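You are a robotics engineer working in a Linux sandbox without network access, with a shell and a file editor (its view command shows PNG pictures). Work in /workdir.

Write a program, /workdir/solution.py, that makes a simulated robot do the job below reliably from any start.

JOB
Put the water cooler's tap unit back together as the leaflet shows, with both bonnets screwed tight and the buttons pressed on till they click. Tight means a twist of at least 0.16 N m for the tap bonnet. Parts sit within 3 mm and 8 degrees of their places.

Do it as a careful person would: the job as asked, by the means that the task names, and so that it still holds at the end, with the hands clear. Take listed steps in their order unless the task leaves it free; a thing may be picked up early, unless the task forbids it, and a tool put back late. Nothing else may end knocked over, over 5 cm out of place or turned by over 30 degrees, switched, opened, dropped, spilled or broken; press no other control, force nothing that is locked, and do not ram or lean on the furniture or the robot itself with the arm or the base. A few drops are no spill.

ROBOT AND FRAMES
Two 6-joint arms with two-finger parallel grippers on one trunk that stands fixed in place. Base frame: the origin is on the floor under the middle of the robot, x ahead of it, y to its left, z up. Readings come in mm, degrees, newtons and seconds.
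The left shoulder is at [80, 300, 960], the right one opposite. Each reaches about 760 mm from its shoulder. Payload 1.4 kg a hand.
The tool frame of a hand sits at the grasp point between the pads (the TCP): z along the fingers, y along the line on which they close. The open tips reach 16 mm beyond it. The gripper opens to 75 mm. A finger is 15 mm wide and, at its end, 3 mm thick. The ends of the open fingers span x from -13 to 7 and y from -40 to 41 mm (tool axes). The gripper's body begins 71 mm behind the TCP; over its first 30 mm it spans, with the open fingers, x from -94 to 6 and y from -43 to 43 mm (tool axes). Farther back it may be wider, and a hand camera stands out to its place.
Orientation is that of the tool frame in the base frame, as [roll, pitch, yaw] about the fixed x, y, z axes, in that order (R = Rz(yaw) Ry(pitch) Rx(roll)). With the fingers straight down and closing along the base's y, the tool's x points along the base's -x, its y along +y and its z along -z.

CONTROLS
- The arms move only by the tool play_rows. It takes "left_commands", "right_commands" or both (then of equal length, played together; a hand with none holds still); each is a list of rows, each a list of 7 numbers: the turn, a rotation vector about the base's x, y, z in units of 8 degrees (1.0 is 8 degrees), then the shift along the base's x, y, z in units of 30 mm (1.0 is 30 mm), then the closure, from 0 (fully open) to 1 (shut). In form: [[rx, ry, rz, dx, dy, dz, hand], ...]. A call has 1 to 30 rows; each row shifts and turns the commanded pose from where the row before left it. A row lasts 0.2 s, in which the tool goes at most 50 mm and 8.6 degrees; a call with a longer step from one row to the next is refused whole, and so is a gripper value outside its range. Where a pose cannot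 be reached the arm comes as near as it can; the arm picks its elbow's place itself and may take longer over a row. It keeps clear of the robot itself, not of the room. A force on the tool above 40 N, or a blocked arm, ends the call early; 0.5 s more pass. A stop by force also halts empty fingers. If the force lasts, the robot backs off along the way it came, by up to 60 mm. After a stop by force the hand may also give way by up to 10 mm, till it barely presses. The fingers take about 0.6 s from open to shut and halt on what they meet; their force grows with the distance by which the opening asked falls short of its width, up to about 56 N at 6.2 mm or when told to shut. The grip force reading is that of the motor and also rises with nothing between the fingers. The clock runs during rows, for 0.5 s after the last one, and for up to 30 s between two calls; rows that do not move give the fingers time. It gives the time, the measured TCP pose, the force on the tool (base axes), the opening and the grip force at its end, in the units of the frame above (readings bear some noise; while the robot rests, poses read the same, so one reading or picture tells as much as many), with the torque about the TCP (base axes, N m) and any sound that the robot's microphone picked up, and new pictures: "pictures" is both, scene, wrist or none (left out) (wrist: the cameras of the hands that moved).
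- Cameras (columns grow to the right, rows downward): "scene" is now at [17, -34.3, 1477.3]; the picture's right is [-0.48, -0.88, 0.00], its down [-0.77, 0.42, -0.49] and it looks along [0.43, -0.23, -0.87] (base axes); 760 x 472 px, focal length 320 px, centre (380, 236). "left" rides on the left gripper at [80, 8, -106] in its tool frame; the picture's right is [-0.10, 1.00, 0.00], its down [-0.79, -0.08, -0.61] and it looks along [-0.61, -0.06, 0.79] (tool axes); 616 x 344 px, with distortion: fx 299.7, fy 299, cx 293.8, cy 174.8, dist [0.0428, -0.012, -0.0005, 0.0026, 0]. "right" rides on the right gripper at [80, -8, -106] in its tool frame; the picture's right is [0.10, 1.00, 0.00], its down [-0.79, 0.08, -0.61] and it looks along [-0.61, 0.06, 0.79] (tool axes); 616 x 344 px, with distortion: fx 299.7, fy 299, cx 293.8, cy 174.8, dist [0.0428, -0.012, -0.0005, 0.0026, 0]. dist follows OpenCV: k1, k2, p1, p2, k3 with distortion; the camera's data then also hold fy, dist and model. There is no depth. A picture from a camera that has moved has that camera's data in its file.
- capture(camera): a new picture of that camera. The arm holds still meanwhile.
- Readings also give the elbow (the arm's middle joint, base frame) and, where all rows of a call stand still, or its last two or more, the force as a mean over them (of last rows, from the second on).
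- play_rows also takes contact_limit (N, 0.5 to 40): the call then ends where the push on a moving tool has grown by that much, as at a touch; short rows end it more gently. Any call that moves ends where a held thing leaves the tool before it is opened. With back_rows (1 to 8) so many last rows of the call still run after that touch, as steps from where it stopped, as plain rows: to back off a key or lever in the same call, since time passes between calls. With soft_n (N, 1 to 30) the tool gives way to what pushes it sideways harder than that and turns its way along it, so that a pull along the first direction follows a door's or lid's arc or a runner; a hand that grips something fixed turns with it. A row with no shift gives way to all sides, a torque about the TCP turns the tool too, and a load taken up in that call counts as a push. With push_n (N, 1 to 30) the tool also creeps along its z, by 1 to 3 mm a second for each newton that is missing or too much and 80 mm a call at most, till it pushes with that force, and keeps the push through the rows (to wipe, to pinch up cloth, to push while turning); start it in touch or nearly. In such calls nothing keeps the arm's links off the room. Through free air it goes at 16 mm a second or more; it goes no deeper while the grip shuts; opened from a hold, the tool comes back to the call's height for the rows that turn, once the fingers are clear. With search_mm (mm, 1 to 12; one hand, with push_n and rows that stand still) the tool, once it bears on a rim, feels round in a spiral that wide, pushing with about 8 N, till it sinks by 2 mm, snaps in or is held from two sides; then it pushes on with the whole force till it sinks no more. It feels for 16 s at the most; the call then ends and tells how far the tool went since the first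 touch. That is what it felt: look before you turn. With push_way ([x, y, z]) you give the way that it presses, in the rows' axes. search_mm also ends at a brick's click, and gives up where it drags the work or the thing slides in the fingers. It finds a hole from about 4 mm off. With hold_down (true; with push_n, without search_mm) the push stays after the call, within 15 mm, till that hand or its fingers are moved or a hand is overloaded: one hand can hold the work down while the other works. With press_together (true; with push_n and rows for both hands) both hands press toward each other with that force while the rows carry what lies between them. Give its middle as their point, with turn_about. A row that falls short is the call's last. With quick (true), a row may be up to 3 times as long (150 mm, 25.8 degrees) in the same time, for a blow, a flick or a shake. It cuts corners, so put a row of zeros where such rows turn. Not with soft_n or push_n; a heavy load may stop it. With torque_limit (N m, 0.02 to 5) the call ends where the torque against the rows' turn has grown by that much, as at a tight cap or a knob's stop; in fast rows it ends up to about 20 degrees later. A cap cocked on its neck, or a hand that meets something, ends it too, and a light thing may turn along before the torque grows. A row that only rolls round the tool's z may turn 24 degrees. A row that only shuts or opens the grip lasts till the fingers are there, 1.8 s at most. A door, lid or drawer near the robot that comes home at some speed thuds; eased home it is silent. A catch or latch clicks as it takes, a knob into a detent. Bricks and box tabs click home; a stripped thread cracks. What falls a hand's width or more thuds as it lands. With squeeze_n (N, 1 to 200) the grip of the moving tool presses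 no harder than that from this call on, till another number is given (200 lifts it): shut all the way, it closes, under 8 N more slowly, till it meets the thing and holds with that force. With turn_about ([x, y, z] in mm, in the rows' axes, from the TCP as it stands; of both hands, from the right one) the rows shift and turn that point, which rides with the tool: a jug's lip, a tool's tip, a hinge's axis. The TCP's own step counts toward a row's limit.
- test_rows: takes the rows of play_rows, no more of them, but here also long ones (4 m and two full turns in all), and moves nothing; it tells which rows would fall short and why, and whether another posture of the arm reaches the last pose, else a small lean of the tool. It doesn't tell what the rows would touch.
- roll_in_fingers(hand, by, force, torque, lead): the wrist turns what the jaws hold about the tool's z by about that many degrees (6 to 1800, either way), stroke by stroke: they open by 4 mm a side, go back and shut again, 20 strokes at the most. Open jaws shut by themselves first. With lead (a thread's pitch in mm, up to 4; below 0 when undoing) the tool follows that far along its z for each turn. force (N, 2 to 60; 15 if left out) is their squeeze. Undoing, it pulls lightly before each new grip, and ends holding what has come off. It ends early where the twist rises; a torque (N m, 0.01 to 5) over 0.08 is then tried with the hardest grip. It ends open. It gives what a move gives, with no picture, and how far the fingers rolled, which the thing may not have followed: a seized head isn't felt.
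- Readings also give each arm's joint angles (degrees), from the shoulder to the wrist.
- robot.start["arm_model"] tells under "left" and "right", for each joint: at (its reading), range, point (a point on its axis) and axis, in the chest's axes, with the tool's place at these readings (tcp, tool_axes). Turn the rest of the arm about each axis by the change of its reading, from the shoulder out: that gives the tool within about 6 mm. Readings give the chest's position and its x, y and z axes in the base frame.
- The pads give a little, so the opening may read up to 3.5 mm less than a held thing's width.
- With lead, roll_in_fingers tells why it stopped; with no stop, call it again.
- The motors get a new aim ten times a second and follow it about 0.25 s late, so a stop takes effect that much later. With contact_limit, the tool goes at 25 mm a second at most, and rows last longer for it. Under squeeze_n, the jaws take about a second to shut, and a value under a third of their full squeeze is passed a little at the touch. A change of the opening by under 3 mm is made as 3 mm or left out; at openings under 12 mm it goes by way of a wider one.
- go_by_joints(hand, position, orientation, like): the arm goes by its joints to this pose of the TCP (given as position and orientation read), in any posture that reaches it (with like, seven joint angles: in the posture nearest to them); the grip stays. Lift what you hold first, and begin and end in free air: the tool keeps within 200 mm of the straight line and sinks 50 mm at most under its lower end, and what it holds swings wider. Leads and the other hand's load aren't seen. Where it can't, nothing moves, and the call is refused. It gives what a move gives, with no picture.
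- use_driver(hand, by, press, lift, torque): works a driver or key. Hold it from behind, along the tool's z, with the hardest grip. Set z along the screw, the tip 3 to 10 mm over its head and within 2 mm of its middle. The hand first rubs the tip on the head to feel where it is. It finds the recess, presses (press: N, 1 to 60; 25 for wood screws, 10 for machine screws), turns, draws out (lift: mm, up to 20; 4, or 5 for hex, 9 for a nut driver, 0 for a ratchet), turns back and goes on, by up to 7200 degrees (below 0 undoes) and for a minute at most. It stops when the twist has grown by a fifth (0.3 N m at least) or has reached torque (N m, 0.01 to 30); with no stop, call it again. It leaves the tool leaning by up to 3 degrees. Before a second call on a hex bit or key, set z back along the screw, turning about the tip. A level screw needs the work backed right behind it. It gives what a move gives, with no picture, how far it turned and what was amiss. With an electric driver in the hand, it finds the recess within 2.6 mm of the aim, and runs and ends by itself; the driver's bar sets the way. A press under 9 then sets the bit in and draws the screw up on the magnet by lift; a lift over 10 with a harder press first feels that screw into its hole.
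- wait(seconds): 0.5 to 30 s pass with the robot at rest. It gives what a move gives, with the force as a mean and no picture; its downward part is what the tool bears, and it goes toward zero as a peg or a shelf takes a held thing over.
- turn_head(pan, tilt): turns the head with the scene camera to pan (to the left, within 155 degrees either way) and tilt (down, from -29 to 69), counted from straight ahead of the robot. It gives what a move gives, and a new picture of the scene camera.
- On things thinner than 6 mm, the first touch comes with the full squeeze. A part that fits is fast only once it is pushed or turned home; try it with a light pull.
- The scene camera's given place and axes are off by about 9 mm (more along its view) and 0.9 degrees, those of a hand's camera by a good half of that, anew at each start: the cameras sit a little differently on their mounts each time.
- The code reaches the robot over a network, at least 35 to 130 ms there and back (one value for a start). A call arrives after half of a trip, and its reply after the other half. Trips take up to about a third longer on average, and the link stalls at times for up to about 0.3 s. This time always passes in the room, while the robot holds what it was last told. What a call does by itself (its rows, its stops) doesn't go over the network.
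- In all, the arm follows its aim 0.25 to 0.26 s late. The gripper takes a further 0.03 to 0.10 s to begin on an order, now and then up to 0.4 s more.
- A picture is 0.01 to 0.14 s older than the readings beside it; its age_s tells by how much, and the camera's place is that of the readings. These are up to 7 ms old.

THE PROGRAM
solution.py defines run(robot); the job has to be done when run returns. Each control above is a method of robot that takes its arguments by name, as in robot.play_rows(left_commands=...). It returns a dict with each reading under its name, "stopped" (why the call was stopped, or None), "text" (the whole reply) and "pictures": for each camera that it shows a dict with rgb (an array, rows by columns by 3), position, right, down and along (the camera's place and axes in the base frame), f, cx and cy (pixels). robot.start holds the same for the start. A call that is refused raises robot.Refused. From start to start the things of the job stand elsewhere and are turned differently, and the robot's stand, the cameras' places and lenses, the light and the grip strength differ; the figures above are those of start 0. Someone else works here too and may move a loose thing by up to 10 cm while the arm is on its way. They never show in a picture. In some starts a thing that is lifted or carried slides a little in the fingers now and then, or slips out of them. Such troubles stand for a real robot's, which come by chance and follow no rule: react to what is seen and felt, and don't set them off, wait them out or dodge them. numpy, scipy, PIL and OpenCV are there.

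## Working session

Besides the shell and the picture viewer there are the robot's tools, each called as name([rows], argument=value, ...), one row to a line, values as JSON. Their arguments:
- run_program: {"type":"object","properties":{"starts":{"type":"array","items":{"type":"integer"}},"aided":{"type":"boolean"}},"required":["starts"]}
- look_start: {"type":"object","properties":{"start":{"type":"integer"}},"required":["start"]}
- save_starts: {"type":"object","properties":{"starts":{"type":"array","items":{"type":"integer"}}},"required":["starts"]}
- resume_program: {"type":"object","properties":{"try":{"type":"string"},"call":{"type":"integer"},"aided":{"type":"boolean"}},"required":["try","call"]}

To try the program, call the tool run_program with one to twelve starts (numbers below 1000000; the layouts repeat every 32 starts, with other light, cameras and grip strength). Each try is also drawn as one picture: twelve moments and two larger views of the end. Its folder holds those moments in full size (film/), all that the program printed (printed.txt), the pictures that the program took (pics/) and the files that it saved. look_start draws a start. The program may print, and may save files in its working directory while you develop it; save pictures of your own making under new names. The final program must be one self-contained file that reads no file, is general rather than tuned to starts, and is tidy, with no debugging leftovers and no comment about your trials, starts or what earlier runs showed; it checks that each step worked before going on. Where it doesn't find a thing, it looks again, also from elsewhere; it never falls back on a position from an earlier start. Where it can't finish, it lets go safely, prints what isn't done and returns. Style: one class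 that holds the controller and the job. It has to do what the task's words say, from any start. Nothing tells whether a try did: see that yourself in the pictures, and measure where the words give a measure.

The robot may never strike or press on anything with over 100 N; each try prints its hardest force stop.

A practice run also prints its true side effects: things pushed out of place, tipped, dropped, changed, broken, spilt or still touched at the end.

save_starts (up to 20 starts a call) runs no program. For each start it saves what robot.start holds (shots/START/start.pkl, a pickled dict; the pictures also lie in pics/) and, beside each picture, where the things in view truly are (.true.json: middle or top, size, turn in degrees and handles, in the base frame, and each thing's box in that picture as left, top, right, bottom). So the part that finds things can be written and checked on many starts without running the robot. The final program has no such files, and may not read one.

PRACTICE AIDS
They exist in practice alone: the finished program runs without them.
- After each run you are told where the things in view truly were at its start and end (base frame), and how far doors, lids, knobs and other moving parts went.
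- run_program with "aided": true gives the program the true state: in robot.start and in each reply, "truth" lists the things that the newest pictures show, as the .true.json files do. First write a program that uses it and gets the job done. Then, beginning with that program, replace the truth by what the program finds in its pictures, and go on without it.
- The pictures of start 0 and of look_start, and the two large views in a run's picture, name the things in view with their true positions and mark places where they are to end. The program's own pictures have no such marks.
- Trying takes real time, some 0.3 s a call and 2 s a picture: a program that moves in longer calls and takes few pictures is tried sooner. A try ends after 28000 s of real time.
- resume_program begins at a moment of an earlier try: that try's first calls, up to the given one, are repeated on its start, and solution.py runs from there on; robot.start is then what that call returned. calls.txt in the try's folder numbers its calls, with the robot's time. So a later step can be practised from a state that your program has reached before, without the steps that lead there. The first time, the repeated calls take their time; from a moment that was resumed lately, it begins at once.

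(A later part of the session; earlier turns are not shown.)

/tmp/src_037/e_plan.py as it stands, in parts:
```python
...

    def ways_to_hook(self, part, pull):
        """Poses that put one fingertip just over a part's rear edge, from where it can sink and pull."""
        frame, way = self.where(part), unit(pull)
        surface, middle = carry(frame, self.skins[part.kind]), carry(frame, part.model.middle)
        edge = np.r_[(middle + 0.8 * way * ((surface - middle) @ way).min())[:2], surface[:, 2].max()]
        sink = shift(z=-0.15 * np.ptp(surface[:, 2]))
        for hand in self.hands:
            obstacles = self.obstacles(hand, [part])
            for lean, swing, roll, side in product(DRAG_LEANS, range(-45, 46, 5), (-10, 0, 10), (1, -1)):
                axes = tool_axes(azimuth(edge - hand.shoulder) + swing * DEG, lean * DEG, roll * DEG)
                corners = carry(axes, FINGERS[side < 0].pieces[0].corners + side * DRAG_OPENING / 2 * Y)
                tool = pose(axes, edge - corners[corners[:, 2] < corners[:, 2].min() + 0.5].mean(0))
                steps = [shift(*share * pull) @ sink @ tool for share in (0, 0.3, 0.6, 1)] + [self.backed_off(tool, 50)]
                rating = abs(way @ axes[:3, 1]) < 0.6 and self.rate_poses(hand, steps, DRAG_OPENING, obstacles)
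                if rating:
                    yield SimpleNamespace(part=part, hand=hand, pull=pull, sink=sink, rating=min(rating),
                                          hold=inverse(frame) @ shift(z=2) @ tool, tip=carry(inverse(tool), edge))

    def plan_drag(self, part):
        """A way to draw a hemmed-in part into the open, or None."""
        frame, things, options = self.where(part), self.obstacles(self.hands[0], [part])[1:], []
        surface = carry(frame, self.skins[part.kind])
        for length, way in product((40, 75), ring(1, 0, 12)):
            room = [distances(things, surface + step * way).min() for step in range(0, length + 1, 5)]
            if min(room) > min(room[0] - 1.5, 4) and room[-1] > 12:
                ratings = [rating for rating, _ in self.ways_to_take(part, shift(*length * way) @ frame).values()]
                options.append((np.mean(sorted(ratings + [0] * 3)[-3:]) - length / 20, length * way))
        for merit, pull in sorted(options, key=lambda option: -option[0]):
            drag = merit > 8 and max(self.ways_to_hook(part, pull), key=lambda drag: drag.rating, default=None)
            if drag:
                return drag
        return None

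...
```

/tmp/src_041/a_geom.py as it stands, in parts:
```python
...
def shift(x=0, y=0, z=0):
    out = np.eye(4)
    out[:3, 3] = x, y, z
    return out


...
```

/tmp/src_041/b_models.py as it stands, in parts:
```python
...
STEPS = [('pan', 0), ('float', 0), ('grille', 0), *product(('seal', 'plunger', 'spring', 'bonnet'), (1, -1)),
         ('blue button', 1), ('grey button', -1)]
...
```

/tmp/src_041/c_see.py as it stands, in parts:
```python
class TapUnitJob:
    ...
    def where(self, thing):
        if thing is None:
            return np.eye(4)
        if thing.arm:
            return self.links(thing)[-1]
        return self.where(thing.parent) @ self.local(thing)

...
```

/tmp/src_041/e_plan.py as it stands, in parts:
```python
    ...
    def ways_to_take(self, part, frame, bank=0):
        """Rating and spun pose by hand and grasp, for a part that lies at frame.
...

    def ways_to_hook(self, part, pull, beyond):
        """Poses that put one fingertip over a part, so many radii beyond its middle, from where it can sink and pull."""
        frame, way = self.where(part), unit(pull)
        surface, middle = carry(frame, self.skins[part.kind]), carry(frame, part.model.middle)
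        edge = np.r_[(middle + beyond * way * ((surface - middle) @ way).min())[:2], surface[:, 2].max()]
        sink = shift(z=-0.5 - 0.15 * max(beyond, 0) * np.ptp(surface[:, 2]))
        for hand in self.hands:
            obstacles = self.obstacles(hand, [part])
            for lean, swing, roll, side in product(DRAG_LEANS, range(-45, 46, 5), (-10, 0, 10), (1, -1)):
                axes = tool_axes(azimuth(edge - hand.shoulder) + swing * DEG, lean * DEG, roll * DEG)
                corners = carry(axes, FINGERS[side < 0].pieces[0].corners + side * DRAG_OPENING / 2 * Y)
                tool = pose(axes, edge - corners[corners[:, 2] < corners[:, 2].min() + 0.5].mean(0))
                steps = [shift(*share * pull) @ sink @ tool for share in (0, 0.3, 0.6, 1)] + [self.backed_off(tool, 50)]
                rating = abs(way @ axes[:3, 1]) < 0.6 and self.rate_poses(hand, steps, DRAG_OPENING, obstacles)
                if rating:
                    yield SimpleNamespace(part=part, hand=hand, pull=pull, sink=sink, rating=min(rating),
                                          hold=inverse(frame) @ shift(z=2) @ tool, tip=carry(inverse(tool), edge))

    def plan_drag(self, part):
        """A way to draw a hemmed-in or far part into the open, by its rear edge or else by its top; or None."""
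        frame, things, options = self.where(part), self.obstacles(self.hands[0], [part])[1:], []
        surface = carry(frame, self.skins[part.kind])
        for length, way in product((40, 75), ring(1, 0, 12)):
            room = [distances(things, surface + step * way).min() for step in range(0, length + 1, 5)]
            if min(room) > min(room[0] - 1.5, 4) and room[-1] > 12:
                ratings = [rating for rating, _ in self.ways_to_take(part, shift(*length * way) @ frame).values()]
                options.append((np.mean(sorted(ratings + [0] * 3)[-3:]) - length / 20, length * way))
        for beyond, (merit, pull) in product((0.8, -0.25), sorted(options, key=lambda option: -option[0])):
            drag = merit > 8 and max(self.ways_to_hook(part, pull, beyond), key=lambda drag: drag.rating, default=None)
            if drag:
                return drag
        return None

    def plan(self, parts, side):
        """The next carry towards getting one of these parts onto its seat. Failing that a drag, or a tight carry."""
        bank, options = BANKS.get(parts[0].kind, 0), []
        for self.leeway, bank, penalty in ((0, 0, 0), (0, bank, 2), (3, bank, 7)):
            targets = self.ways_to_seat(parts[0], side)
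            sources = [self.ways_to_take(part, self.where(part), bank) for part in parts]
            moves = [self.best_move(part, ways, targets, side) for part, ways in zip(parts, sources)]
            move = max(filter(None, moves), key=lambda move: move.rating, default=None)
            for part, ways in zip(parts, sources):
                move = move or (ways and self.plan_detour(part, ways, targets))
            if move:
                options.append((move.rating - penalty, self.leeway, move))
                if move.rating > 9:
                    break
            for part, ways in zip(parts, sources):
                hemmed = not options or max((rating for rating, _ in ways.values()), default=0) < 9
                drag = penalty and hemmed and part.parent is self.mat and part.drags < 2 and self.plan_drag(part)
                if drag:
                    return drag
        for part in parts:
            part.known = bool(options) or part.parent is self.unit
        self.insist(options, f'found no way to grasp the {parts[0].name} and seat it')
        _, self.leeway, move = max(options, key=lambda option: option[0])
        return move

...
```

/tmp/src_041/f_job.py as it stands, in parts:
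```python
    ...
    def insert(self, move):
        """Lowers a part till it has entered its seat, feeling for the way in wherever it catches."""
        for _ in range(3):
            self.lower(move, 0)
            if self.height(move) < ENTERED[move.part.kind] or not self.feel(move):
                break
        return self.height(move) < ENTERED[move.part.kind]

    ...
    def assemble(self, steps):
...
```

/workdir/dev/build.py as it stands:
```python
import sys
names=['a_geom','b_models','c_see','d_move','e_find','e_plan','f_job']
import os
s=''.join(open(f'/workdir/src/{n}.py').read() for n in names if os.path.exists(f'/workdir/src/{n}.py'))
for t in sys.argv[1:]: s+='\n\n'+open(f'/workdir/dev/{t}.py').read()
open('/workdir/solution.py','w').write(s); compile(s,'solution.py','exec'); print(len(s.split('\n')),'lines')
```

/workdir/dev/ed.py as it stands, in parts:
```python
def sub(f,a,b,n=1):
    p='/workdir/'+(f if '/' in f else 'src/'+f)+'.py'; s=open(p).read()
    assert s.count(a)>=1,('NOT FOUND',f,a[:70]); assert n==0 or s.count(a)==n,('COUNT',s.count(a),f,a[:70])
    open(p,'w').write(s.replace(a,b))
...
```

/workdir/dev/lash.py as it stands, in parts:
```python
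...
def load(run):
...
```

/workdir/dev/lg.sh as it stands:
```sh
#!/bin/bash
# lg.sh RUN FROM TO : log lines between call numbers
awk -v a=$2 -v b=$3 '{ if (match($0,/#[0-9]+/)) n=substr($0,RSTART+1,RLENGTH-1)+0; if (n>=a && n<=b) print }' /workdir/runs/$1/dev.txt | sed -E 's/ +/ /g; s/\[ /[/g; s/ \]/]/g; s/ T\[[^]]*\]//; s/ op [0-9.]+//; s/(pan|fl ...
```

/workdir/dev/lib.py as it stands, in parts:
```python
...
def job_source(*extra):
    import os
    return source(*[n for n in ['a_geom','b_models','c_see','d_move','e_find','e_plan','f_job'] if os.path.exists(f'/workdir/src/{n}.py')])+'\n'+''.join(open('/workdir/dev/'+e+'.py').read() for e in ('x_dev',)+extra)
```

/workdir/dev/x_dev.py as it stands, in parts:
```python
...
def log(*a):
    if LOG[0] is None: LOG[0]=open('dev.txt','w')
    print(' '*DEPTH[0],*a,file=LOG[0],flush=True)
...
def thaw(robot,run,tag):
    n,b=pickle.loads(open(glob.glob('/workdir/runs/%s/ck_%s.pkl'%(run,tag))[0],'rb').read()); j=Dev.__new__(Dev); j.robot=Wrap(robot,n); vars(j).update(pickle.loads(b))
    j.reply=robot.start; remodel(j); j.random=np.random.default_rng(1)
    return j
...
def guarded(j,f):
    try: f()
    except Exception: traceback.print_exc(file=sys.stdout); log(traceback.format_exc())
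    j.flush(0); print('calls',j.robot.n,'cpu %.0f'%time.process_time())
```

View /tmp/a.png

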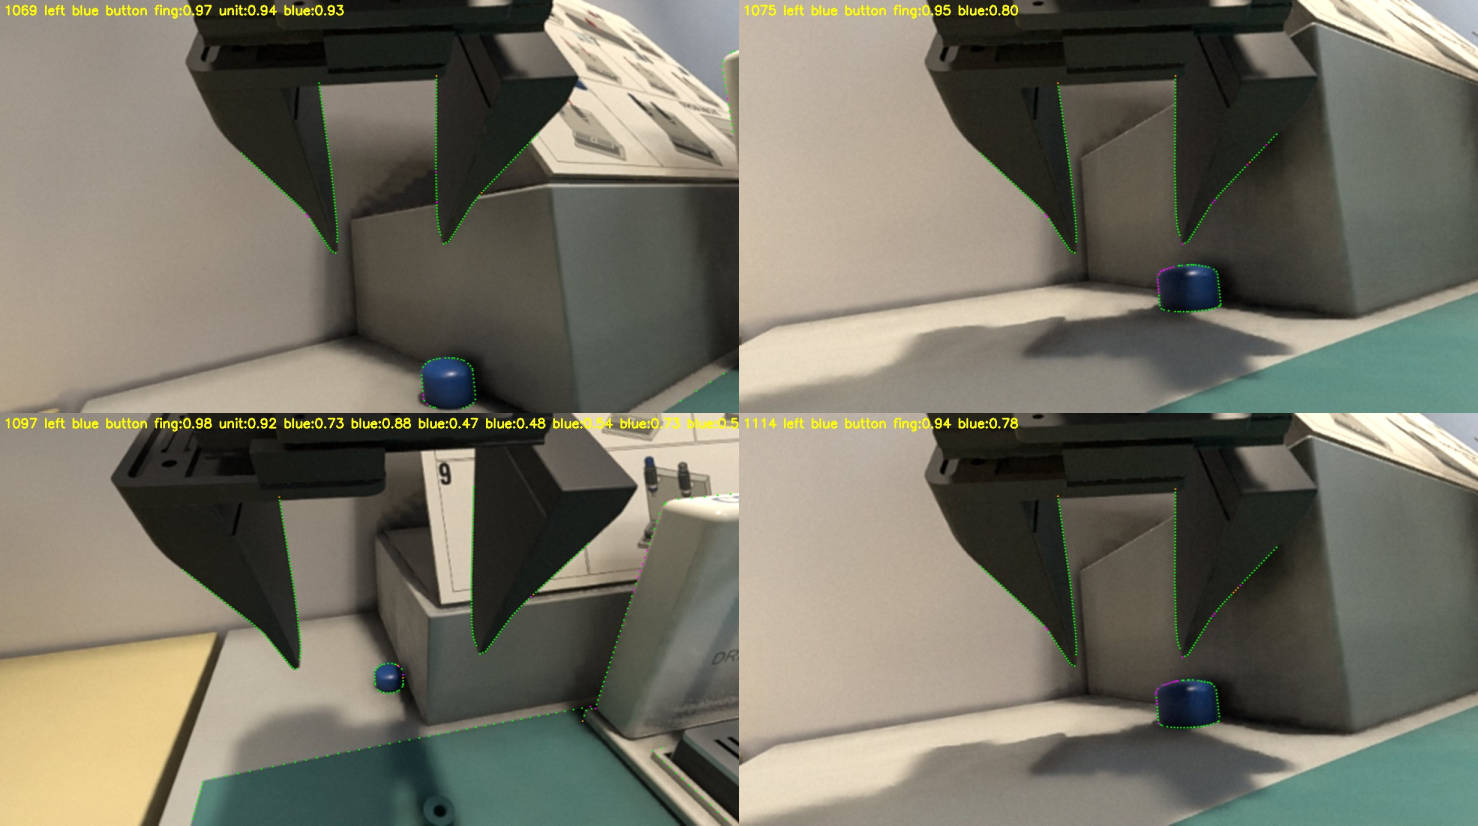

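```bash
cd /workdir && export OMP_NUM_THREADS=1 OPENBLAS_NUM_THREADS=1 && python3 - <<'E'
import pickle,numpy as np
for run,a,b in (('042_start100',1078,1085),('042_start100',1114,1120)):
    L=pickle.load(open(f'runs/{run}/log.pkl','rb'))
    for n,k,A,r in L:
        if a<=n<=b and k=='play_rows':
            rows=np.array(A['left_commands']); print(n,len(rows),(rows[:,3:6].sum(0)*30).round(1),r['left_position'],r['left_force'],r['stopped'])
    print()
E
dev/lg.sh 029_start36 0 5000 200 | grep -A14 "PLAN drag" | head -50; cat dev/lib.py
```

```text
1078 1 [-0.6  1.3  0.5] [753.3, 243.9, 773.3] [-0.2, -0.8, -0.7] None
1079 1 [0.2 0.4 0.8] [752.4, 244.6, 773.2] [-2.6, -0.2, 0.4] None
1080 1 [1.  0.  0.4] [754.1, 244.0, 775.4] [2.9, 0.6, -1.1] None
1081 6 [-16.7   2.4 -32.4] [750.7, 243.4, 771.0] [-3.1, 1.1, 3.2] None
1082 16 [-10.7  35.9  24.1] [724.3, 280.6, 759.1] [2.5, -0.1, -1.0] None
1083 2 [-3.2 -1.7 -8.8] [723.5, 279.3, 757.4] [-0.9, -0.6, 1.4] None
1084 8 [ 3.6 -8.3 55. ] [725.2, 273.9, 804.3] [-0.3, 0.5, 0.5] None
1085 30 [-312.9  261.5  242.9] [419.8, 536.5, 1059.5] [0.9, 1.0, 1.0] None

1115 3 [  3.1  -0.3 -13. ] [753.0, 243.6, 774.6] [-0.4, -0.4, 0.3] None
1116 6 [-14.   3. -21.] [752.9, 245.3, 771.6] [-0.9, -1.0, 3.0] None
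1117 16 [-11.   36.4  22.1] [727.2, 279.5, 759.2] [4.1, -0.9, 1.2] None
1118 2 [ 1.4 -3.  -5.8] [726.9, 279.0, 758.3] [-0.3, -0.7, 1.0] None
1119 8 [ 5.9 -8.2 58.4] [728.5, 274.5, 800.2] [0.6, 0.2, -1.4] None
1120 30 [-377.8  200.   203.9] [358.0, 474.6, 1016.5] [0.4, 0.2, 0.7] None

 PLAN drag blue button left [-39.1 39.1 0.] rating 12.2 [0.8 -0.2 -0.6] [6.3 -22.3 15.9] 3s
 > drag #37
 #41 L bl92 blue @mat [159.5 235.5 0.] ax[0. 0.] y-0.2 d[0.5 -2.5 0.4] t0
 #43 L bl92 blue @mat [158.7 235.6 0.] ax[0. 0.] y-0.9 d[-0.3 -2.4 0.4] t0
 #45 L bl85 blue @mat [158.2 235.7 0.] ax[0. 0.] y-0.6 d[-0.7 -2.3 0.4] t0
 settle 1 [0.6 0.5 -0.1 0. 0.2 -0.5] 
 #51 L un99 bl58 bl96 blue @mat [155.1 239.1 0.2] ax[0. 0.] y6.3 d[-4.8 2.1 0.6] t0
 PLAN drag blue button left [-80.4 0. 0.] rating 12.9 [0.8 -0.3 -0.5] [6.3 -22.3 15.9] 4s
 > drag #53
 #57 L bl95 blue @mat [155.8 238.3 0.2] ax[0. 0.] y6.5 d[-4.1 1.4 0.6] t0
 settle 1 [-0.5 -0.5 -0.2 1.6 0.1 0.1] 
 #60 L bl95 blue @mat [156.1 238.1 0.2] ax[0. 0.] y5.4 d[-3.8 1.1 0.6] t0
 settle 1 [-0. -0.7 -0. 1.5 0. 0.6] 
 #63 L bl77 blue @mat [156.2 237.9 0.2] ax[0. 0.] y6.2 d[-3.7 0.9 0.5] t0
 settle 4 [1. 1.4 0.5 -0.2 -0.3 -0.6] 
 #73 L un74 un76 bl32 bl80 blue @mat [146.8 242.1 0.5] ax[0. 0.] y1.2 d[-12.9 5.1 0.8] t0
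 PLAN blue button 1 left grasp 8 lean 56 rating 11.2 to [0. 52.1 221.3] [0. 0. 1.] 2s
 > take #74
 #78 L bl91 blue @mat [150.1 240.6 0.2] ax[0. 0.] y0.5 d[-9.7 3.7 0.6] t0
 #80 L bl97 blue @mat [152.7 239.6 -0.] ax[0. 0.] y5.1 d[-7.1 2.6 0.3] t0
 #82 L bl75 blue @mat [154.9 238.4 -0.2] ax[0. 0.] y6.2 d[-5. 1.5 0.2] t0
 settle 5 [1. 1.2 -0.1 0.3 -1.1 -0.4] FAIL
import sys,pickle,time
sys.path.insert(0,'/workdir/dev')
from mont import load,mont,bright
import numpy as np
np.set_printoptions(precision=2,suppress=True,linewidth=220)
def source(*names): return ''.join(open('/workdir/src/'+n+'.py').read() for n in names)
def overlay(view,fits,sc=2,flip=True):
    import cv2
    im=cv2.resize(bright(view.rgb),None,fx=sc,fy=sc,interpolation=cv2.INTER_CUBIC)
    for pixels,normals,offsets,left,strength in fits:
        for p,n,o,l,s in zip(pixels,normals,offsets,left,strength):
            c=(0,255,0) if abs(l)<.8 and s>1.6 else (255,0,255) if s>1.6 else (255,160,0)
            u=((p+n*(o-l)+.5)*sc-.5); cv2.circle(im,tuple((u*8).astype(int).tolist()),8 if sc<3 else 12,c,-1,cv2.LINE_AA,3)
    return np.ascontiguousarray(im[::-1,::-1]) if flip and view.camera.name!='scene' else im
def plot(Y,w=1500,h=300,labels=None,lim=None,grid=0.5):
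    import cv2
    Y=np.array(Y,float); im=np.full((h,w,3),255,np.uint8); lo,hi=lim or (np.nanmin(Y),np.nanmax(Y))
    fy=lambda v:int(h-14-(v-lo)/(hi-lo+1e-9)*(h-24)); fx=lambda i:int(40+i*(w-50)/max(1,len(Y)-1))
    for g in np.arange(np.ceil(lo/grid)*grid,hi,grid): cv2.line(im,(40,fy(g)),(w,fy(g)),(210,210,210),1); cv2.putText(im,f'{g:.1f}',(2,fy(g)+4),0,.4,(0,0,0),1)
    C=[(255,0,0),(0,160,0),(0,0,255),(230,160,0),(200,0,200),(0,190,190),(0,0,0)]
    for k in range(Y.shape[1]):
        P=np.array([(fx(i),fy(v)) for i,v in enumerate(Y[:,k])]); cv2.polylines(im,[P],False,C[k%7],1,cv2.LINE_AA)
        for p in P: cv2.circle(im,tuple(p.tolist()),2,C[k%7],-1)
    for i,l in enumerate(labels or []): cv2.putText(im,l,(fx(i)-3,h-2),0,.4,(0,0,0),1)
    return im
def job_source(*extra):
    import os
    return source(*[n for n in ['a_geom','b_models','c_see','d_move','e_find','e_plan','f_job'] if os.path.exists(f'/workdir/src/{n}.py')])+'\n'+''.join(open('/workdir/dev/'+e+'.py').read() for e in ('x_dev',)+extra)
```

```bash
cd /workdir && grep -n "CHECKPOINT blue" runs/027_start36/dev.txt; awk '/CHECKPOINT blue/,/CHECKPOINT grey/' runs/027_start36/dev.txt | sed -E 's/ +/ /g' | cut -c1-140 | head -60; cat runs/029_start36/printed.txt; tail -12 runs/029_start36/dev.txt | cut -c1-150; cat runs/030_start36/printed.txt
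```

```text
508: CHECKPOINT blue1 call 1064 t 1747.9 cpu 162
 CHECKPOINT blue1 call 1064 t 1747.9 cpu 162
 PLAN blue button 1 left grasp 8 lean 56 rating 13.8 to [ 0. 52.1 221.3] [0. 0. 1.] 2s
 > take #1065
 #1069 L bl84 blue button@mat [160.6 235. -0. ] ax[0. 0.] y-0.3 d[ 0.5 -1.2 0.3] t0
 #1071 L bl73 bl83 blue button@mat [159.9 235. 0. ] ax[0. 0.] y-0.2 d[-0.2 -1.2 0.4] t0
 settle 3 [ 0.4 0.5 0.6 -1. -0.3 0.5] 
 #1076 L bl86 blue button@mat [159.6 234. 0. ] ax[0. 0.] y-0.1 d[-0.5 -2.2 0.4] t0
 settle 5 [ 1.2 1.3 0.6 -0.2 -2.9 -2.1] FAIL
 TROUBLE #1084 the fingers missed the blue button
 PLAN blue button 1 left grasp 8 lean 56 rating 13.6 to [ 0. 52.1 221.3] [0. 0. 1.] 2s
 > take #1087
 #1091 L bl84 blue button@mat [159.7 233.3 -0. ] ax[0. 0.] y-0.2 d[2.7 1.1 0.3] t0
 settle 1 [ 0.3 -0.5 0.3 0.8 0.1 1.6] 
 #1094 L bl83 blue button@mat [160. 232.3 -0. ] ax[0. 0.] y-0.5 d[3. 0.1 0.3] t0
 settle 5 [ 0.1 1.1 -0.1 -2.4 -5. -1.5] FAIL
 #1101 L bl89 blue button@mat [159.1 231.6 -0. ] ax[0. 0.] y-0.6 d[ 2.1 -0.6 0.3] t0
 settle 5 [-0.6 0.8 -1.2 -2.8 -7.3 -3. ] FAIL
 TROUBLE #1106 the hand did not reach the blue button
 PLAN blue button 1 left grasp 8 lean 56 rating 10.7 to [ 0. 52.1 221.3] [0. 0. 1.] 2s
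 > take #1109
 #1113 L bl79 blue button@mat [158.5 231.7 -0. ] ax[0. 0.] y-0.4 d[ 2.5 -2.6 0.3] t0
 settle 1 [ 0.9 1.6 0.5 -0.3 0.9 -0.2] 
 #1116 L bl75 blue button@mat [158.2 231. -0. ] ax[0. 0.] y-0.4 d[ 2.2 -3.2 0.3] t0
 settle 5 [ 0.3 1. 0. -2.6 -3. -2.9] FAIL
 #1123 L bl89 blue button@mat [157.6 230.3 -0. ] ax[0. 0.] y-0.4 d[ 1.6 -3.9 0.3] t0
 settle 5 [ 0.3 1.7 -0.6 -2.2 -5.6 -1.5] FAIL
 TROUBLE #1128 the hand did not reach the blue button
 PLAN blue button 1 left grasp 8 lean 56 rating 8.3 to [ -0. 52.1 221.3] [0. 0. 1.] 2s
 > take #1131
 #1135 L bl90 blue button@mat [157.3 231. -0. ] ax[0. 0.] y-0.6 d[ 1.3 -4.2 0.3] t0
 settle 2 [ 0.3 -0.2 -0.2 0.1 0.1 -0.1] 
 #1139 L bl70 bl78 blue button@mat [157.3 231.3 -0. ] ax[0. 0.] y-0.8 d[ 1.2 -4. 0.3] t0
 settle 2 [ 0.6 0.6 0.3 -1.1 -0.6 -0.4] 
 #1143 L bl91 blue button@mat [156.6 230.5 0. ] ax[0. 0.] y-1.1 d[ 0.6 -4.7 0.4] t0
 settle 5 [ 0.7 1.4 -0.3 -0.4 -4.7 1.3] FAIL
 TROUBLE #1148 the hand did not reach the blue button
 PLAN blue button 1 left grasp 8 lean 56 rating 8.7 to [ 0. 52.1 221.3] [0. 0. 1.] 2s
 > take #1151
 #1155 L un99 bl96 blue button@mat [160.6 232.5 0.1] ax[0. 0.] y-1.3 d[ 1.5 -2.4 0.4] t0
 settle 3 [ 0. -0.9 0.7 0.7 1.5 1.1] 
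 #1160 L bl81 blue button@mat [160.1 232.9 0.1] ax[0. 0.] y-1.3 d[ 1. -2. 0.4] t0
 settle 5 [-0.1 -0.9 0.8 -2.8 0.3 -2.5] FAIL
 #1167 L bl74 bl76 blue button@mat [160.1 232.1 0.1] ax[0. 0.] y-1.4 d[ 0.8 -2.7 0.4] t0
 settle 5 [ 1.4 -0.1 1.2 -1.4 -2.7 0.1] FAIL
 #1176 L un96 bl32 bl44 UNSEEN blue button@left [128.7 230.3 12.7] ax[ 9.5 13.6] y-25.3 d[ 1.7 -1.1 0.7] t4
 > mate #1176
 #1179 L un99 bl40 bl43 UNSEEN blue button@left [-13.2 44.8 235. ] ax[ 2.4 -0.1] y-27.1 d[ 2.1 -1. 1.3] t13
 #1184 L un91 bl37 bl45 R un91 bl64 bl56 UNSEEN blue button@left [-13.3 52.9 218.8] ax[ 3.2 -0.6] y-26.3 d[ 2. -0.2 1.1] t14
 settle 8 [ 0. 1.2 -0.7 2.1 -0.3 6.2] FAIL
 #1194 L un64 un78 pl35 bl21 bl43 R un44 un49 pl20 bl62 bl88 UNSEEN blue button@left [ -3.3 43.1 227.2] ax[-0.7 0.3] y-25.0 d[ 0.6 -2.5 0.6]
 settle 2 [ 0.3 0.8 -4.4 -0. 0.2 0.8] 
 #1198 L un97 pl60 bl19 bl39 R un54 un64 pl60 bl17 bl64 UNSEEN blue button@left [ -0.8 54.5 234.6] ax[-0.8 0.1] y-19.9 d[ 0.3 -2.8 0.9] t14
 settle 7 [ 2.1 0.8 -6.2 -0. -0.3 0.4] 
 #1207 L un97 pl70 bl18 bl48 R un46 un67 pl33 bl31 bl84 UNSEEN blue button@left [ 1.7 61. 234.6] ax[-1. 2.] y-20.2 d[-0.6 -4.4 -0. ] t13
 settle 8 [0.6 0. 7.9 0.6 1.5 0.7] FAIL
 #1217 L un88 pl81 bl40 bl38 R un45 un91 pl94 bl57 bl85 UNSEEN blue button@left [ 2.4 44.9 234.4] ax[-0.1 1. ] y-32.0 d[ 1.5 -2.9 1.7] t14
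 settle 7 [ 0.3 -1. 5. 0. 0.4 0.5] 
 nudge #1225 [-0.1 -1.8 5.5 0.4 1.2 3.8] h 3.2 F[-1.3 0.2 0.8] T[-0.02 0.01 0.04] op 24.6
 nudge #1226 [-0.6 -1.3 6.4 -0.5 1.9 -3.8] h 2.8 F[-3.1 0.9 1.4] T[-0.04 0.03 -0.01] op 24.6
 nudge #1227 [-1.1 -0.6 7.1 -1.3 1.6 -4. ] h 2.4 F[-0.8 -0.3 3.7] T[-0.03 0.05 -0.01] op 24.6
the fingers missed the blue button
found no way to grasp the blue button and seat it
found no way to grasp the blue button and seat it
calls 93 cpu 36
  settle 4 [ 1.   1.4  0.5 -0.2 -0.3 -0.6] 
  #73 L un74 un76 bl32 bl80  blue button@mat [146.8 242.1   0.5] ax[0. 0.] y1.2 d[-12.9   5.1   0.8] t0
 PLAN blue button 1 left grasp 8 lean 56 rating 11.2 to [  0.   52.1 221.3] [0. 0. 1.] 2s
 > take #74
  #78 L bl91  blue button@mat [150.1 240.6   0.2] ax[0. 0.] y0.5 d[-9.7  3.7  0.6] t0
  #80 L bl97  blue button@mat [152.7 239.6  -0. ] ax[0. 0.] y5.1 d[-7.1  2.6  0.3] t0
  #82 L bl75  blue button@mat [154.9 238.4  -0.2] ax[0. 0.] y6.2 d[-5.   1.5  0.2] t0
  settle 5 [ 1.   1.2 -0.1  0.3 -1.1 -0.4] FAIL
  TROUBLE #90 the fingers missed the blue button
 TROUBLE #93 found no way to grasp the blue button and seat it
 TROUBLE #93 found no way to grasp the blue button and seat it
 CHECKPOINT end call 93 t 221.5 cpu 36
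calls 92 cpu 17
```

```bash
cd /workdir && cat runs/030_start36/dev.txt | sed -E 's/ +/ /g' | cut -c1-150 | tail -42; cat dev/x_e3.py; grep -n "leaflet" -A12 shots/4/pics/000_scene.true.json | tr -d ' \n' | cut -c1-600
```

```text
 DRAG [-65.3 37.7 0. ] 9.743450466074943 [ 0.8 -0.3 -0.5]
 > drag #37
 #41 L bl99 blue button@mat [159.7 235.3 0. ] ax[0. 0.] y0.0 d[ 0.7 -2.7 0.4] t0
 settle 2 [ 0.4 -0.3 0.6 1. 0.4 0.1] 
 #45 L bl92 blue button@mat [158.8 235.6 0. ] ax[0. 0.] y0.2 d[-0.2 -2.4 0.4] t0
 #47 L bl75 blue button@mat [159. 235.4 0. ] ax[0. 0.] y-0.1 d[ 0.1 -2.5 0.4] t0
 settle 3 [ 0.4 0.8 -0.2 0.6 0.1 -0.1] 
 > hunt #54
 locate 4 blue button [(3.7, [727.0, 244.0, 748.0]), (0.9, [377.0, -73.0, 753.0])]
 confirm True ['0.99', '0.99', '0.99', '0.78', '0.73', '0.68'] blue button@mat [134.1 265.2 -0. ] ax[0. 0.] y-2.1 d[ 0.1 -0.8 0.3] t0
 DRAG [-40.2 0. 0. ] 16.50806996003196 [ 0.8 0.2 -0.6]
 > drag #66
 #69 R un96 gr99 grey button@mat [ 107.4 -234.5 0.1] ax[0. 0.] y-0.2 d[ 0.6 -1.4 0.5] t0
 #71 R un99 gr84 grey button@mat [ 106.6 -234.8 0.1] ax[0. 0.] y-0.3 d[-0.2 -1.6 0.5] t0
 #73 R un99 gr71 gr78 grey button@mat [ 106.6 -234.7 0. ] ax[0. 0.] y-0.4 d[-0.2 -1.4 0.4] t0
 settle 3 [-1.1 -0.5 0.3 0.6 0.1 -0.8] 
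 > hunt #80
 locate 4 grey button [(2.4, [663.0, -255.0, 748.0]), (0.9, [576.0, -405.0, 753.0])]
 confirm True ['0.98', '0.98', '0.98', '0.83', '0.72', '0.60'] grey button@mat [ 70.7 -234.8 0. ] ax[0. 0.] y1.5 d[ 0. -1.7 0.4] t0
KEEP=True
def run(robot):
    j=thaw(robot,'029_start36','blue')
    def go():
        for name in ('blue button','grey button'):
            p=[p for p in j.parts if p.name==name][0]
            for k in range(2):
                try:
                    j.recover()
                    if not p.known: j.hunt(p)
                    for h in j.hands: j.park(h)
                    j.leeway=3
                    m=j.plan_drag(p) if k==0 else None
                    if m: log('DRAG',m.pull,m.rating,(j.where(p)@m.hold)[:3,2]); j.drag(m)
                except RuntimeError as e: print(e)
    guarded(j,go)
```

```bash
cd /workdir && export OMP_NUM_THREADS=1 OPENBLAS_NUM_THREADS=1 && python3 - <<'E'
import sys; sys.path.insert(0,'dev'); from ed import *
f='src/e_plan.py'
sub(f,'''    def ways_to_hook(self, part, pull, beyond):
        """Poses that put one fingertip over a part, so many radii beyond its middle, from where it can sink and pull."""''','''    def ways_to_hook(self, part, pull):
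        """Poses that put one fingertip over a part's rear edge, from where it can sink and pull."""''',1)
sub(f,"(middle + beyond * way *","(middle + 0.8 * way *",1)
sub(f,"sink = shift(z=-0.5 - 0.15 * max(beyond, 0) * np.ptp(surface[:, 2]))","sink = shift(z=-0.5 - 0.12 * np.ptp(surface[:, 2]))",1)
sub(f,"into the open, by its rear edge or else by its top; or None.","into the open, or None.",1)
sub(f,"for beyond, (merit, pull) in product((0.8, -0.25), sorted(options, key=lambda option: -option[0])):","for merit, pull in sorted(options, key=lambda option: -option[0]):",1)
sub(f,"self.ways_to_hook(part, pull, beyond)","self.ways_to_hook(part, pull)",1)
sub(f,"part.drags < 2","part.drags < 4",1)
E
diff <(sed -n '/def ways_to_hook/,/def plan(/p' /tmp/src_033/e_plan.py) <(sed -n '/def ways_to_hook/,/def plan(/p' src/e_plan.py)
cat > /tmp/t.py <<'E'
import sys; sys.path.insert(0,'/workdir/dev')
from lib import *
exec(job_source())
class R: start={}; Refused=Exception
LOG[0]=sys.stdout
for run in ('042_start100',):
    j=thaw(R,run,'blue1')
    p=[p for p in j.parts if p.name=='blue button'][0]
    for j.leeway in (0,3,5,7):
        print(j.leeway,{k:round(v[0],1) for k,v in j.ways_to_take(p,j.where(p),12).items()})
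        m=j.plan_drag(p); print(m and (m.pull,m.rating,(j.where(p)@m.hold)[:3,2]))
    j.plan([p],1)
E
python3 /tmp/t.py
```

```text
1,2c1,2
<     def ways_to_hook(self, part, pull):
<         """Poses that put one fingertip just over a part's rear edge, from where it can sink and pull."""
---
>     def ways_to_hook(self, part, pull, beyond):
>         """Poses that put one fingertip over a part, so many radii beyond its middle, from where it can sink and pull."""
5,6c5,6
<         edge = np.r_[(middle + 0.8 * way * ((surface - middle) @ way).min())[:2], surface[:, 2].max()]
<         sink = shift(z=-0.15 * np.ptp(surface[:, 2]))
---
>         edge = np.r_[(middle + beyond * way * ((surface - middle) @ way).min())[:2], surface[:, 2].max()]
>         sink = shift(z=-0.5 - 0.15 * max(beyond, 0) * np.ptp(surface[:, 2]))
20c20
<         """A way to draw a hemmed-in part into the open, or None."""
---
>         """A way to draw a hemmed-in or far part into the open, by its rear edge or else by its top; or None."""
28,29c28,29
<         for merit, pull in sorted(options, key=lambda option: -option[0]):
<             drag = merit > 8 and max(self.ways_to_hook(part, pull), key=lambda drag: drag.rating, default=None)
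---
>         for beyond, (merit, pull) in product((0.8, -0.25), sorted(options, key=lambda option: -option[0])):
>             drag = merit > 8 and max(self.ways_to_hook(part, pull, beyond), key=lambda drag: drag.rating, default=None)
0 {}
(array([-20.1,  34.8,   0. ]), 9.65625436501442, array([ 0.8, -0.4, -0.5]))
3 {}
(array([-65.3,  37.7,   0. ]), 10.371866511241281, array([ 0.8, -0.3, -0.5]))
5 {}
(array([-20.1,  34.8,   0. ]), 5.858968515083214, array([ 0.8, -0.4, -0.5]))
7 {}
(array([-20.1,  34.8,   0. ]), 7.843789136888516, array([ 0.8, -0.4, -0.5]))
 PLAN drag blue button left [-20.1  34.8   0. ] rating 9.7 [ 0.8 -0.4 -0.5] [  6.3 -22.3  15.9] 3sTraceback (most recent call last):
  File "<stdin>", line 3, in <module>
  File "/workdir/dev/ed.py", line 2, in sub
    p='/workdir/'+(f if '/' in f else 'src/'+f)+'.py'; s=open(p).read()
                                                         ~~~~^^^
FileNotFoundError: [Errno 2] No such file or directory: '/workdir/src/e_plan.py.py'
```

```bash
cd /workdir && export OMP_NUM_THREADS=1 OPENBLAS_NUM_THREADS=1 && cat dev/ed.py && python3 - <<'E'
import sys; sys.path.insert(0,'dev'); from ed import *
f='e_plan'
sub(f,'''    def ways_to_hook(self, part, pull, beyond):
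        """Poses that put one fingertip over a part, so many radii beyond its middle, from where it can sink and pull."""''','''    def ways_to_hook(self, part, pull):
        """Poses that put one fingertip just over a part's rear edge, from where it can sink and pull."""''',1)
sub(f,"(middle + beyond * way *","(middle + 0.8 * way *",1)
sub(f,"sink = shift(z=-0.5 - 0.15 * max(beyond, 0) * np.ptp(surface[:, 2]))","sink = shift(z=-0.15 * np.ptp(surface[:, 2]))",1)
sub(f,"into the open, by its rear edge or else by its top; or None.","into the open, or None.",1)
sub(f,"for beyond, (merit, pull) in product((0.8, -0.25), sorted(options, key=lambda option: -option[0])):","for merit, pull in sorted(options, key=lambda option: -option[0]):",1)
sub(f,"self.ways_to_hook(part, pull, beyond)","self.ways_to_hook(part, pull)",1)
sub(f,"part.drags < 2","part.drags < 4",1)
E
sed -i "s/for run in ('042_start100',):/for run,tag in (('042_start100','blue1'),('032_start68','pan0'),('032_start68','float0'),('031_start68','float0')):/; s/j=thaw(R,run,'blue1')/j=thaw(R,run,tag)/" /tmp/t.py; python3 /tmp/t.py
```

```text
def sub(f,a,b,n=1):
    p='/workdir/'+(f if '/' in f else 'src/'+f)+'.py'; s=open(p).read()
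    assert s.count(a)>=1,('NOT FOUND',f,a[:70]); assert n==0 or s.count(a)==n,('COUNT',s.count(a),f,a[:70])
    open(p,'w').write(s.replace(a,b))
def method(f,name,text):
    """replace whole method (or insert before method `name` if text defines another one too)"""
    import re
    p='/workdir/'+(f if '/' in f else 'src/'+f)+'.py'; s=open(p).read()
    m=re.search(r'(    @staticmethod\n)?    def %s\(.*?(?=\n\n    def |\n\n    @|\n\n    # ---|\Z)'%name,s,re.S); assert m,name
    open(p,'w').write(s[:m.start()]+text.strip('\n')+('\n' if m.end()==len(s) else '')+s[m.end():])
0 {}
None
3 {}
(array([-65.3,  37.7,   0. ]), 10.382578743000881, array([ 0.8, -0.3, -0.5]))
5 {}
(array([-20.1,  34.8,   0. ]), 5.8736263199922405, array([ 0.8, -0.4, -0.5]))
7 {}
(array([-20.1,  34.8,   0. ]), 7.8536673459401385, array([ 0.8, -0.4, -0.5]))
 PLAN drag blue button left [-65.3  37.7   0. ] rating 10.4 [ 0.8 -0.3 -0.5] [  6.3 -22.3  15.9] 7s
0 {}
None
3 {}
(array([-75.4,   0. ,   0. ]), 13.903547609161329, array([ 0.7, -0.4, -0.6]))
5 {}
(array([-75.4,   0. ,   0. ]), 15.25636042399056, array([ 0.7, -0.4, -0.6]))
7 {}
(array([-75.4,   0. ,   0. ]), 16.540185868629695, array([ 0.7, -0.4, -0.6]))
 PLAN drag blue button left [-75.4   0.    0. ] rating 13.9 [ 0.7 -0.4 -0.6] [ 6.3 22.3 15.9] 8s
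0 {}
None
3 {}
(array([-65.3,  37.7,   0. ]), 9.659321014879247, array([ 0.8, -0.3, -0.5]))
5 {}
(array([-20.1,  34.8,   0. ]), 4.4607859529386, array([ 0.8, -0.4, -0.5]))
7 {}
(array([-20.1,  34.8,   0. ]), 6.44082697888643, array([ 0.8, -0.4, -0.5]))
 PLAN drag blue button left [-65.3  37.7   0. ] rating 9.7 [ 0.8 -0.3 -0.5] [  6.3 -22.3  15.9] 8s
0 {}
None
3 {}
(array([-65.3,  37.7,   0. ]), 9.373650680174093, array([ 0.8, -0.3, -0.5]))
5 {}
(array([-20.1,  34.8,   0. ]), 4.854036231846725, array([ 0.8, -0.4, -0.5]))
7 {}
(array([-20.1,  34.8,   0. ]), 6.834077257794623, array([ 0.8, -0.4, -0.5]))
 PLAN drag blue button left [-65.3  37.7   0. ] rating 9.4 [ 0.8 -0.3 -0.5] [  6.3 -22.3  15.9] 8s
```

```bash
cd /workdir && cat > dev/x_e6.py <<'E'
KEEP=True
def run(robot):
    j=thaw(robot,'042_start100','blue1')
    guarded(j,lambda: j.assemble(STEPS[-2:]))
E
python3 dev/build.py x_dev x_e6; sed -n 1062,1066p runs/042_start100/calls.txt | cut -c1-150
```

```text
2354 lines
1062 1716.8 s play_rows
1063 1716.8 s capture
1064 1719.5 s play_rows
1065 1725.4 s play_rows
1066 1730.7 s play_rows
```

resume_program(try="042_start100", call=1064, aided=true)

```text
start 100: the program ran to its end; ended at 2004 s after 165 calls; force stops 0; side effects: none; picture: runs/043_start100/film.png
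truly, at the start (base frame, mm): tap seal middle [478.0, 256.0, 751.0], turned -165.0 degrees; tap plunger middle [594.0, 126.0, 766.0], turned -175.0 degrees; tap spring middle [687.0, 296.0, 748.0], turned -109.0 degrees; tap seal middle [477.0, -241.0, 751.0], turned -98.0 degrees; tap plunger middle [372.0, -50.0, 766.0], turned -142.0 degrees; tap spring middle [557.0, -337.0, 748.0], turned 134.0 degrees; drip pan middle [428.0, 107.0, 752.0], turned 63.0 degrees; drip float middle [508.0, -363.0, 752.0], turned -90.0 degrees; drip grille middle [435.0, -125.0, 755.0], turned -90.0 degrees; tap bonnet middle [561.0, 210.0, 757.0], turned 167.0 degrees; blue tap button middle [752.0, 217.0, 748.0], turned 32.0 degrees; tap bonnet middle [604.0, -180.0, 757.0], turned -79.0 degrees; grey tap button middle [700.0, -254.0, 748.0], turned -9.0 degrees; yellow lead middle [318.0, 525.0, 743.0]; cup tube middle [458.0, -515.0, 805.0], turned -90.0 degrees; yellow plug middle [439.0, 477.0, 745.0], turned -90.0 degrees
truly, at the end (base frame, mm): tap plunger middle [592.0, 32.0, 943.0], turned 177.0 degrees; tap plunger middle [592.0, -73.0, 943.0], turned -160.0 degrees; drip pan middle [591.0, -21.0, 764.0], turned 90.0 degrees; drip grille middle [591.0, -22.0, 775.0], turned -90.0 degrees; tap bonnet middle [592.0, 32.0, 932.0], turned 157.0 degrees; blue tap button middle [592.0, 32.0, 970.0], turned 28.0 degrees; tap bonnet middle [592.0, -72.0, 932.0], turned -163.0 degrees; grey tap button middle [592.0, -73.0, 970.0], turned -35.0 degrees; cup tube middle [458.0, -515.0, 805.0], turned -90.0 degrees; yellow lead middle [318.0, 525.0, 743.0]; yellow plug middle [439.0, 477.0, 745.0], turned -90.0 degrees; yellow plug middle [439.0, 573.0, 745.0], turned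 -90.0 degrees; green plug middle [437.0, 637.0, 745.0], turned -90.0 degrees; cup tube middle [602.0, -515.0, 805.0], turned -90.0 degrees; top plate middle [445.0, -800.0, 761.0], turned -90.0 degrees
Trouble: the hand did not reach the blue button
The tap unit is assembled.
calls 1229 cpu 32
```

```bash
cd /workdir; dev/lg.sh 043_start100 0 1175 140 | head -50; echo; dev/lg.sh 042_start50 1280 1350 170
```

```text
 CHECKPOINT blue1 call 1064 t 1719.5 cpu 1
 PLAN drag blue button left [-65.3 37.7 0.] rating 10.4 [0.8 -0.3 -0.5] [6.3 -22.3 15.9] 8s
 > drag #1065
 #1069 L bl78 blue @mat [160.3 236.2 0.] ax[0. 0.] y-0.1 d[0.5 -0.7 0.4] t0
 settle 1 [0.5 -0.3 0.3 0.1 0.3 -1.3] 
 #1072 L bl85 blue @mat [159.9 236.4 0.] ax[0. 0.] y-0.1 d[0.1 -0.5 0.4] t0
 settle 3 [0. -0.3 0.1 -0.2 -0.4 -0.8] 
 #1077 L bl77 blue @mat [160.1 236.2 0.] ax[0. 0.] y-0.1 d[0.3 -0.7 0.4] t0
 settle 5 [0.6 1.1 0.3 -1.5 0. -3.3] FAIL
 TROUBLE #1082 the hand did not reach the blue button
 PLAN drag blue button left [-65.3 37.7 0.] rating 7.0 [0.8 -0.3 -0.5] [6.3 -22.3 15.9] 8s
 > drag #1085
 #1089 L bl85 blue @mat [160. 236.1 0.] ax[0. 0.] y-0.1 d[0.2 -0.8 0.4] t0
 settle 4 [0.4 0.3 -0.3 -1.7 -0.2 -4.3] FAIL
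 #1095 L bl84 blue @mat [159.5 236.2 0.] ax[0. 0.] y-0.1 d[-0.3 -0.7 0.4] t0
 #1097 L bl78 blue @mat [159.9 236. 0.] ax[0. 0.] y-0.1 d[0. -0.9 0.4] t0
 settle 3 [0.6 0.3 0.1 0.5 -0.7 0.2] 
 > hunt #1104
 locate 4 blue button [(3.5, [683.0, 245.0, 748.0]), (0.9, [377.0, -427.0, 753.0])]
 confirm True ['0.99', '0.99', '0.99', '0.80', '0.74', '0.69'] blue @mat [92.1 264.4 -0.] ax[0. 0.] y-0.2 d[-0.7 0.4 0.3] t0
 PLAN blue button 1 left grasp 6 lean 48 rating 22.3 to [0. 52.1 221.3] [0. 0. 1.] 0s
 > take #1117
 #1121 L un84 bl99 blue @mat [92.2 264.4 0.] ax[0. 0.] y-0.2 d[-0.5 0.4 0.4] t0
 #1123 L un82 bl97 blue @mat [92.3 264.2 0.] ax[0. 0.] y-0.2 d[-0.5 0.2 0.4] t0
 #1125 L un82 bl76 blue @mat [92.3 264.1 -0.] ax[0. 0.] y-0.2 d[-0.5 0.1 0.3] t0
 settle 4 [-0.2 -0.1 0.6 0.8 -0.3 0.] 
 #1133 L un81 bl93 blue @left [77.3 268.6 35.4] ax[1.4 -0.3] y-20.5 d[-0.3 0.5 -0.3] t1
 > mate #1133
 #1136 L un91 bl99 blue @left [-1. 51.7 252.1] ax[0.2 0.1] y-30.6 d[0.4 0.7 0.4] t0
 #1141 L un93 pl86 bl95 R un93 pl99 bl98 blue @left [2.3 51.9 239.1] ax[-0.5 0.1] y-29.7 d[0.6 0.9 0.5] t0
 settle 2 [0.1 -0.2 -0.5 -0.3 0. -0.7] 
 #1145 L un93 pl71 bl99 R un89 pl99 bl99 blue @left [1.4 51.8 235.1] ax[0.2 0.1] y-29.4 d[0.9 0.8 0.5] t0
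 settle 1 [0.3 -0.4 -0.7 -0.2 0.2 -0.3] 
 #1148 L un92 pl70 bl99 R un91 pl99 bl98 blue @left [1.2 51.9 234.7] ax[0.3 0.2] y-29.2 d[0.7 0.9 0.] t0
 settle 1 [0.2 -0.3 -0.8 -0.3 0.1 -0.9] 
 nudge #1150 [-0.1 -0.9 -0.9 -0.4 -0.3 2.] h 6.4 F[-2. 1. -2.3]
 nudge #1151 [0.1 -1.2 -1.1 -0.6 0.5 -1.5] h 3.4 F[0.5 0. 0.7]
 nudge #1152 [-0. -1. -0.7 -0.9 0.5 -2.6] h 1.6 F[0.3 -0.9 2.9]
 nudge #1153 [-0. -1.1 -0.6 -0. -0.1 -2.2] h 1.2 F[-1.1 0.6 -0.5]
 nudge #1154 [-0. -1. -0.7 -0.7 -0.1 -3.1] h 1.1 F[-1.8 0.5 0.9]
 !#1155 heard: snap
 press 7 h -1.5 F[0.1 0.3 7.3] snap
 #1158 L un94 bl99 R un96 bl97 blue @left [0.9 52.2 222.2] ax[1.5 -0.3] y-29.2 d[0.6 0.1 0.5] t1
 HOME button behind [0.9 0.5] above [0.5 0.5] @unit [0.3 52.1 177.2] ax[0.1 0.] y-0.0 d[-0.2 0.1 -0.4] t1
 > leave_seated #1158
 #1162 L un97 bl98 R un91 bl99 blue @unit [0.1 52.2 222.] ax[-0.2 0.1] y0.0 d[0.6 0.2 0.3] t0
 INSTALLED blue button 1
 CHECKPOINT grey-1 call 1162 t 1898.5 cpu 27
 PLAN grey button -1 right grasp 7 lean 53 rating 15.5 to [0. -52.1 221.3] [0. 0. 1.] 1s
 > take #1166

 #1281 L un69 un70 bo86 @unit [-0.2 -52.4 169.5] ax[0.5 -0.1] y0.0 d[0.4 -0.7 0.5] t0
 settle 1 [0.1 -0. -0.1 -0. -0. -1.2] 
 twist #1286 70 of 70 False [-2.6, 0.8, 5.2] [-0.03, -0.1, 0.16] unit [-2.8 0.5] 1.0
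 #1289 L un70 un72 bo87 @unit [-0.2 -52.4 169.3] ax[0.5 -0.1] y0.0 d[0.4 -0.7 0.3] t0
 settle 3 [-0.5 -0.6 -0.1 -0.2 0.4 -3.6] FAIL
 !#1295 stopped in row 5 (left hand): the torque grew by the amount asked; the commanded pose is now the measured one
 twist #1296 6 of 70 True [2.0, -1.6, 0.4] [-0.01, -0.02, 0.01] unit [-2.9 0.6] 0.9
 #1298 L un74 un79 bo93 @unit [-0.1 -52.4 169.2] ax[0.5 -0.1] y0.0 d[0.5 -0.7 0.2] t0
 #1300 L un73 un74 bo91 @unit [-0.1 -52.4 169.2] ax[0.5 -0.1] y0.0 d[0.5 -0.7 0.2] t0
 settle 1 [0. -1. 0.9 -0.3 0.1 1.5] 
 !#1303 stopped in row 6 (left hand): the arm was blocked; the commanded pose is now the measured one
 twist #1305 11 of 12 False [2.3, -5.3, 6.6] [0.4, 0.0, 0.58] unit [-2.9 0.7] 1.1
 #1307 L un78 bo87 @unit [-0.1 -52.4 169.1] ax[0.5 -0.1] y0.0 d[0.6 -0.7 0.1] t0
 #1309 L un68 un74 bo82 @unit [-0.1 -52.4 169.1] ax[0.5 -0.1] y0.0 d[0.5 -0.7 0.1] t0
 !#1312 stopped in row 2 (left hand): the torque grew by the amount asked; the commanded pose is now the measured one
 twist #1313 1 of 70 True [0.7, 1.0, -1.8] [0.07, -0.13, -0.01] unit [-2.8 0.6] 1.0
 #1315 L un67 un73 bo83 @unit [-0.1 -52.4 169.2] ax[0.5 -0.1] y0.0 d[1.4 -0.7 0.2] t0
 #1317 L un79 bo93 @unit [-0.1 -52.4 169.1] ax[0.5 -0.1] y0.0 d[1.5 -0.7 0.1] t0
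 settle 2 [0. -0.2 -0.1 0.2 -0.6 -4.7] FAIL
 !#1321 stopped in row 6 (left hand): the arm was blocked; the commanded pose is now the measured one
 twist #1323 10 of 12 False [1.8, -4.7, 8.3] [0.28, 0.02, 1.02] unit [-3. 0.8] 1.0
 #1325 L un68 un69 bo84 @unit [-0.1 -52.4 169.4] ax[0.5 -0.1] y0.0 d[1.9 -0.4 0.4] t0
 #1327 L un61 un72 bo84 @unit [-0.1 -52.4 169.3] ax[0.4 -0.1] y0.0 d[1.7 -0.4 0.3] t0
 settle 3 [-0.7 -0.3 0. 0.6 -0.7 1.2] 
 !#1333 stopped in row 3 (left hand): the torque grew by the amount asked; the commanded pose is now the measured one
 twist #1334 1 of 70 True [1.4, 0.7, -1.4] [0.15, -0.07, 0.03] unit [-3.6 1.] 1.3
 #1336 L un66 un73 bo89 @unit [-0.1 -52.4 169.4] ax[0.4 -0.1] y0.0 d[1.5 -0.4 0.4] t0
 #1338 L un66 un76 bo89 @unit [-0.2 -52.4 169.3] ax[0.4 -0.1] y0.0 d[1.3 -0.4 0.3] t0
 settle 3 [0.4 -0.3 -1.1 -0.5 -0.2 -5.7] FAIL
 !#1344 stopped in row 3 (left hand): the torque grew by the amount asked; the commanded pose is now the measured one
 twist #1345 0 of 12 True [3.2, -1.0, -0.8] [0.06, 0.1, 0.07] unit [-3.6 1.2] 0.8
 #1347 L un77 bo94 @unit [-0.1 -52.4 169.2] ax[0.4 -0.1] y0.0 d[1.2 0.6 0.2] t0
 INSTALLED bonnet -1
 CHECKPOINT blue1 call 1348 t 2104.7 cpu 145
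 PLAN blue button 1 left grasp 6 lean 48 rating 22.4 to [0. 52.1 221.3] [0. 0. 1.] 1s
 > take #1350
```

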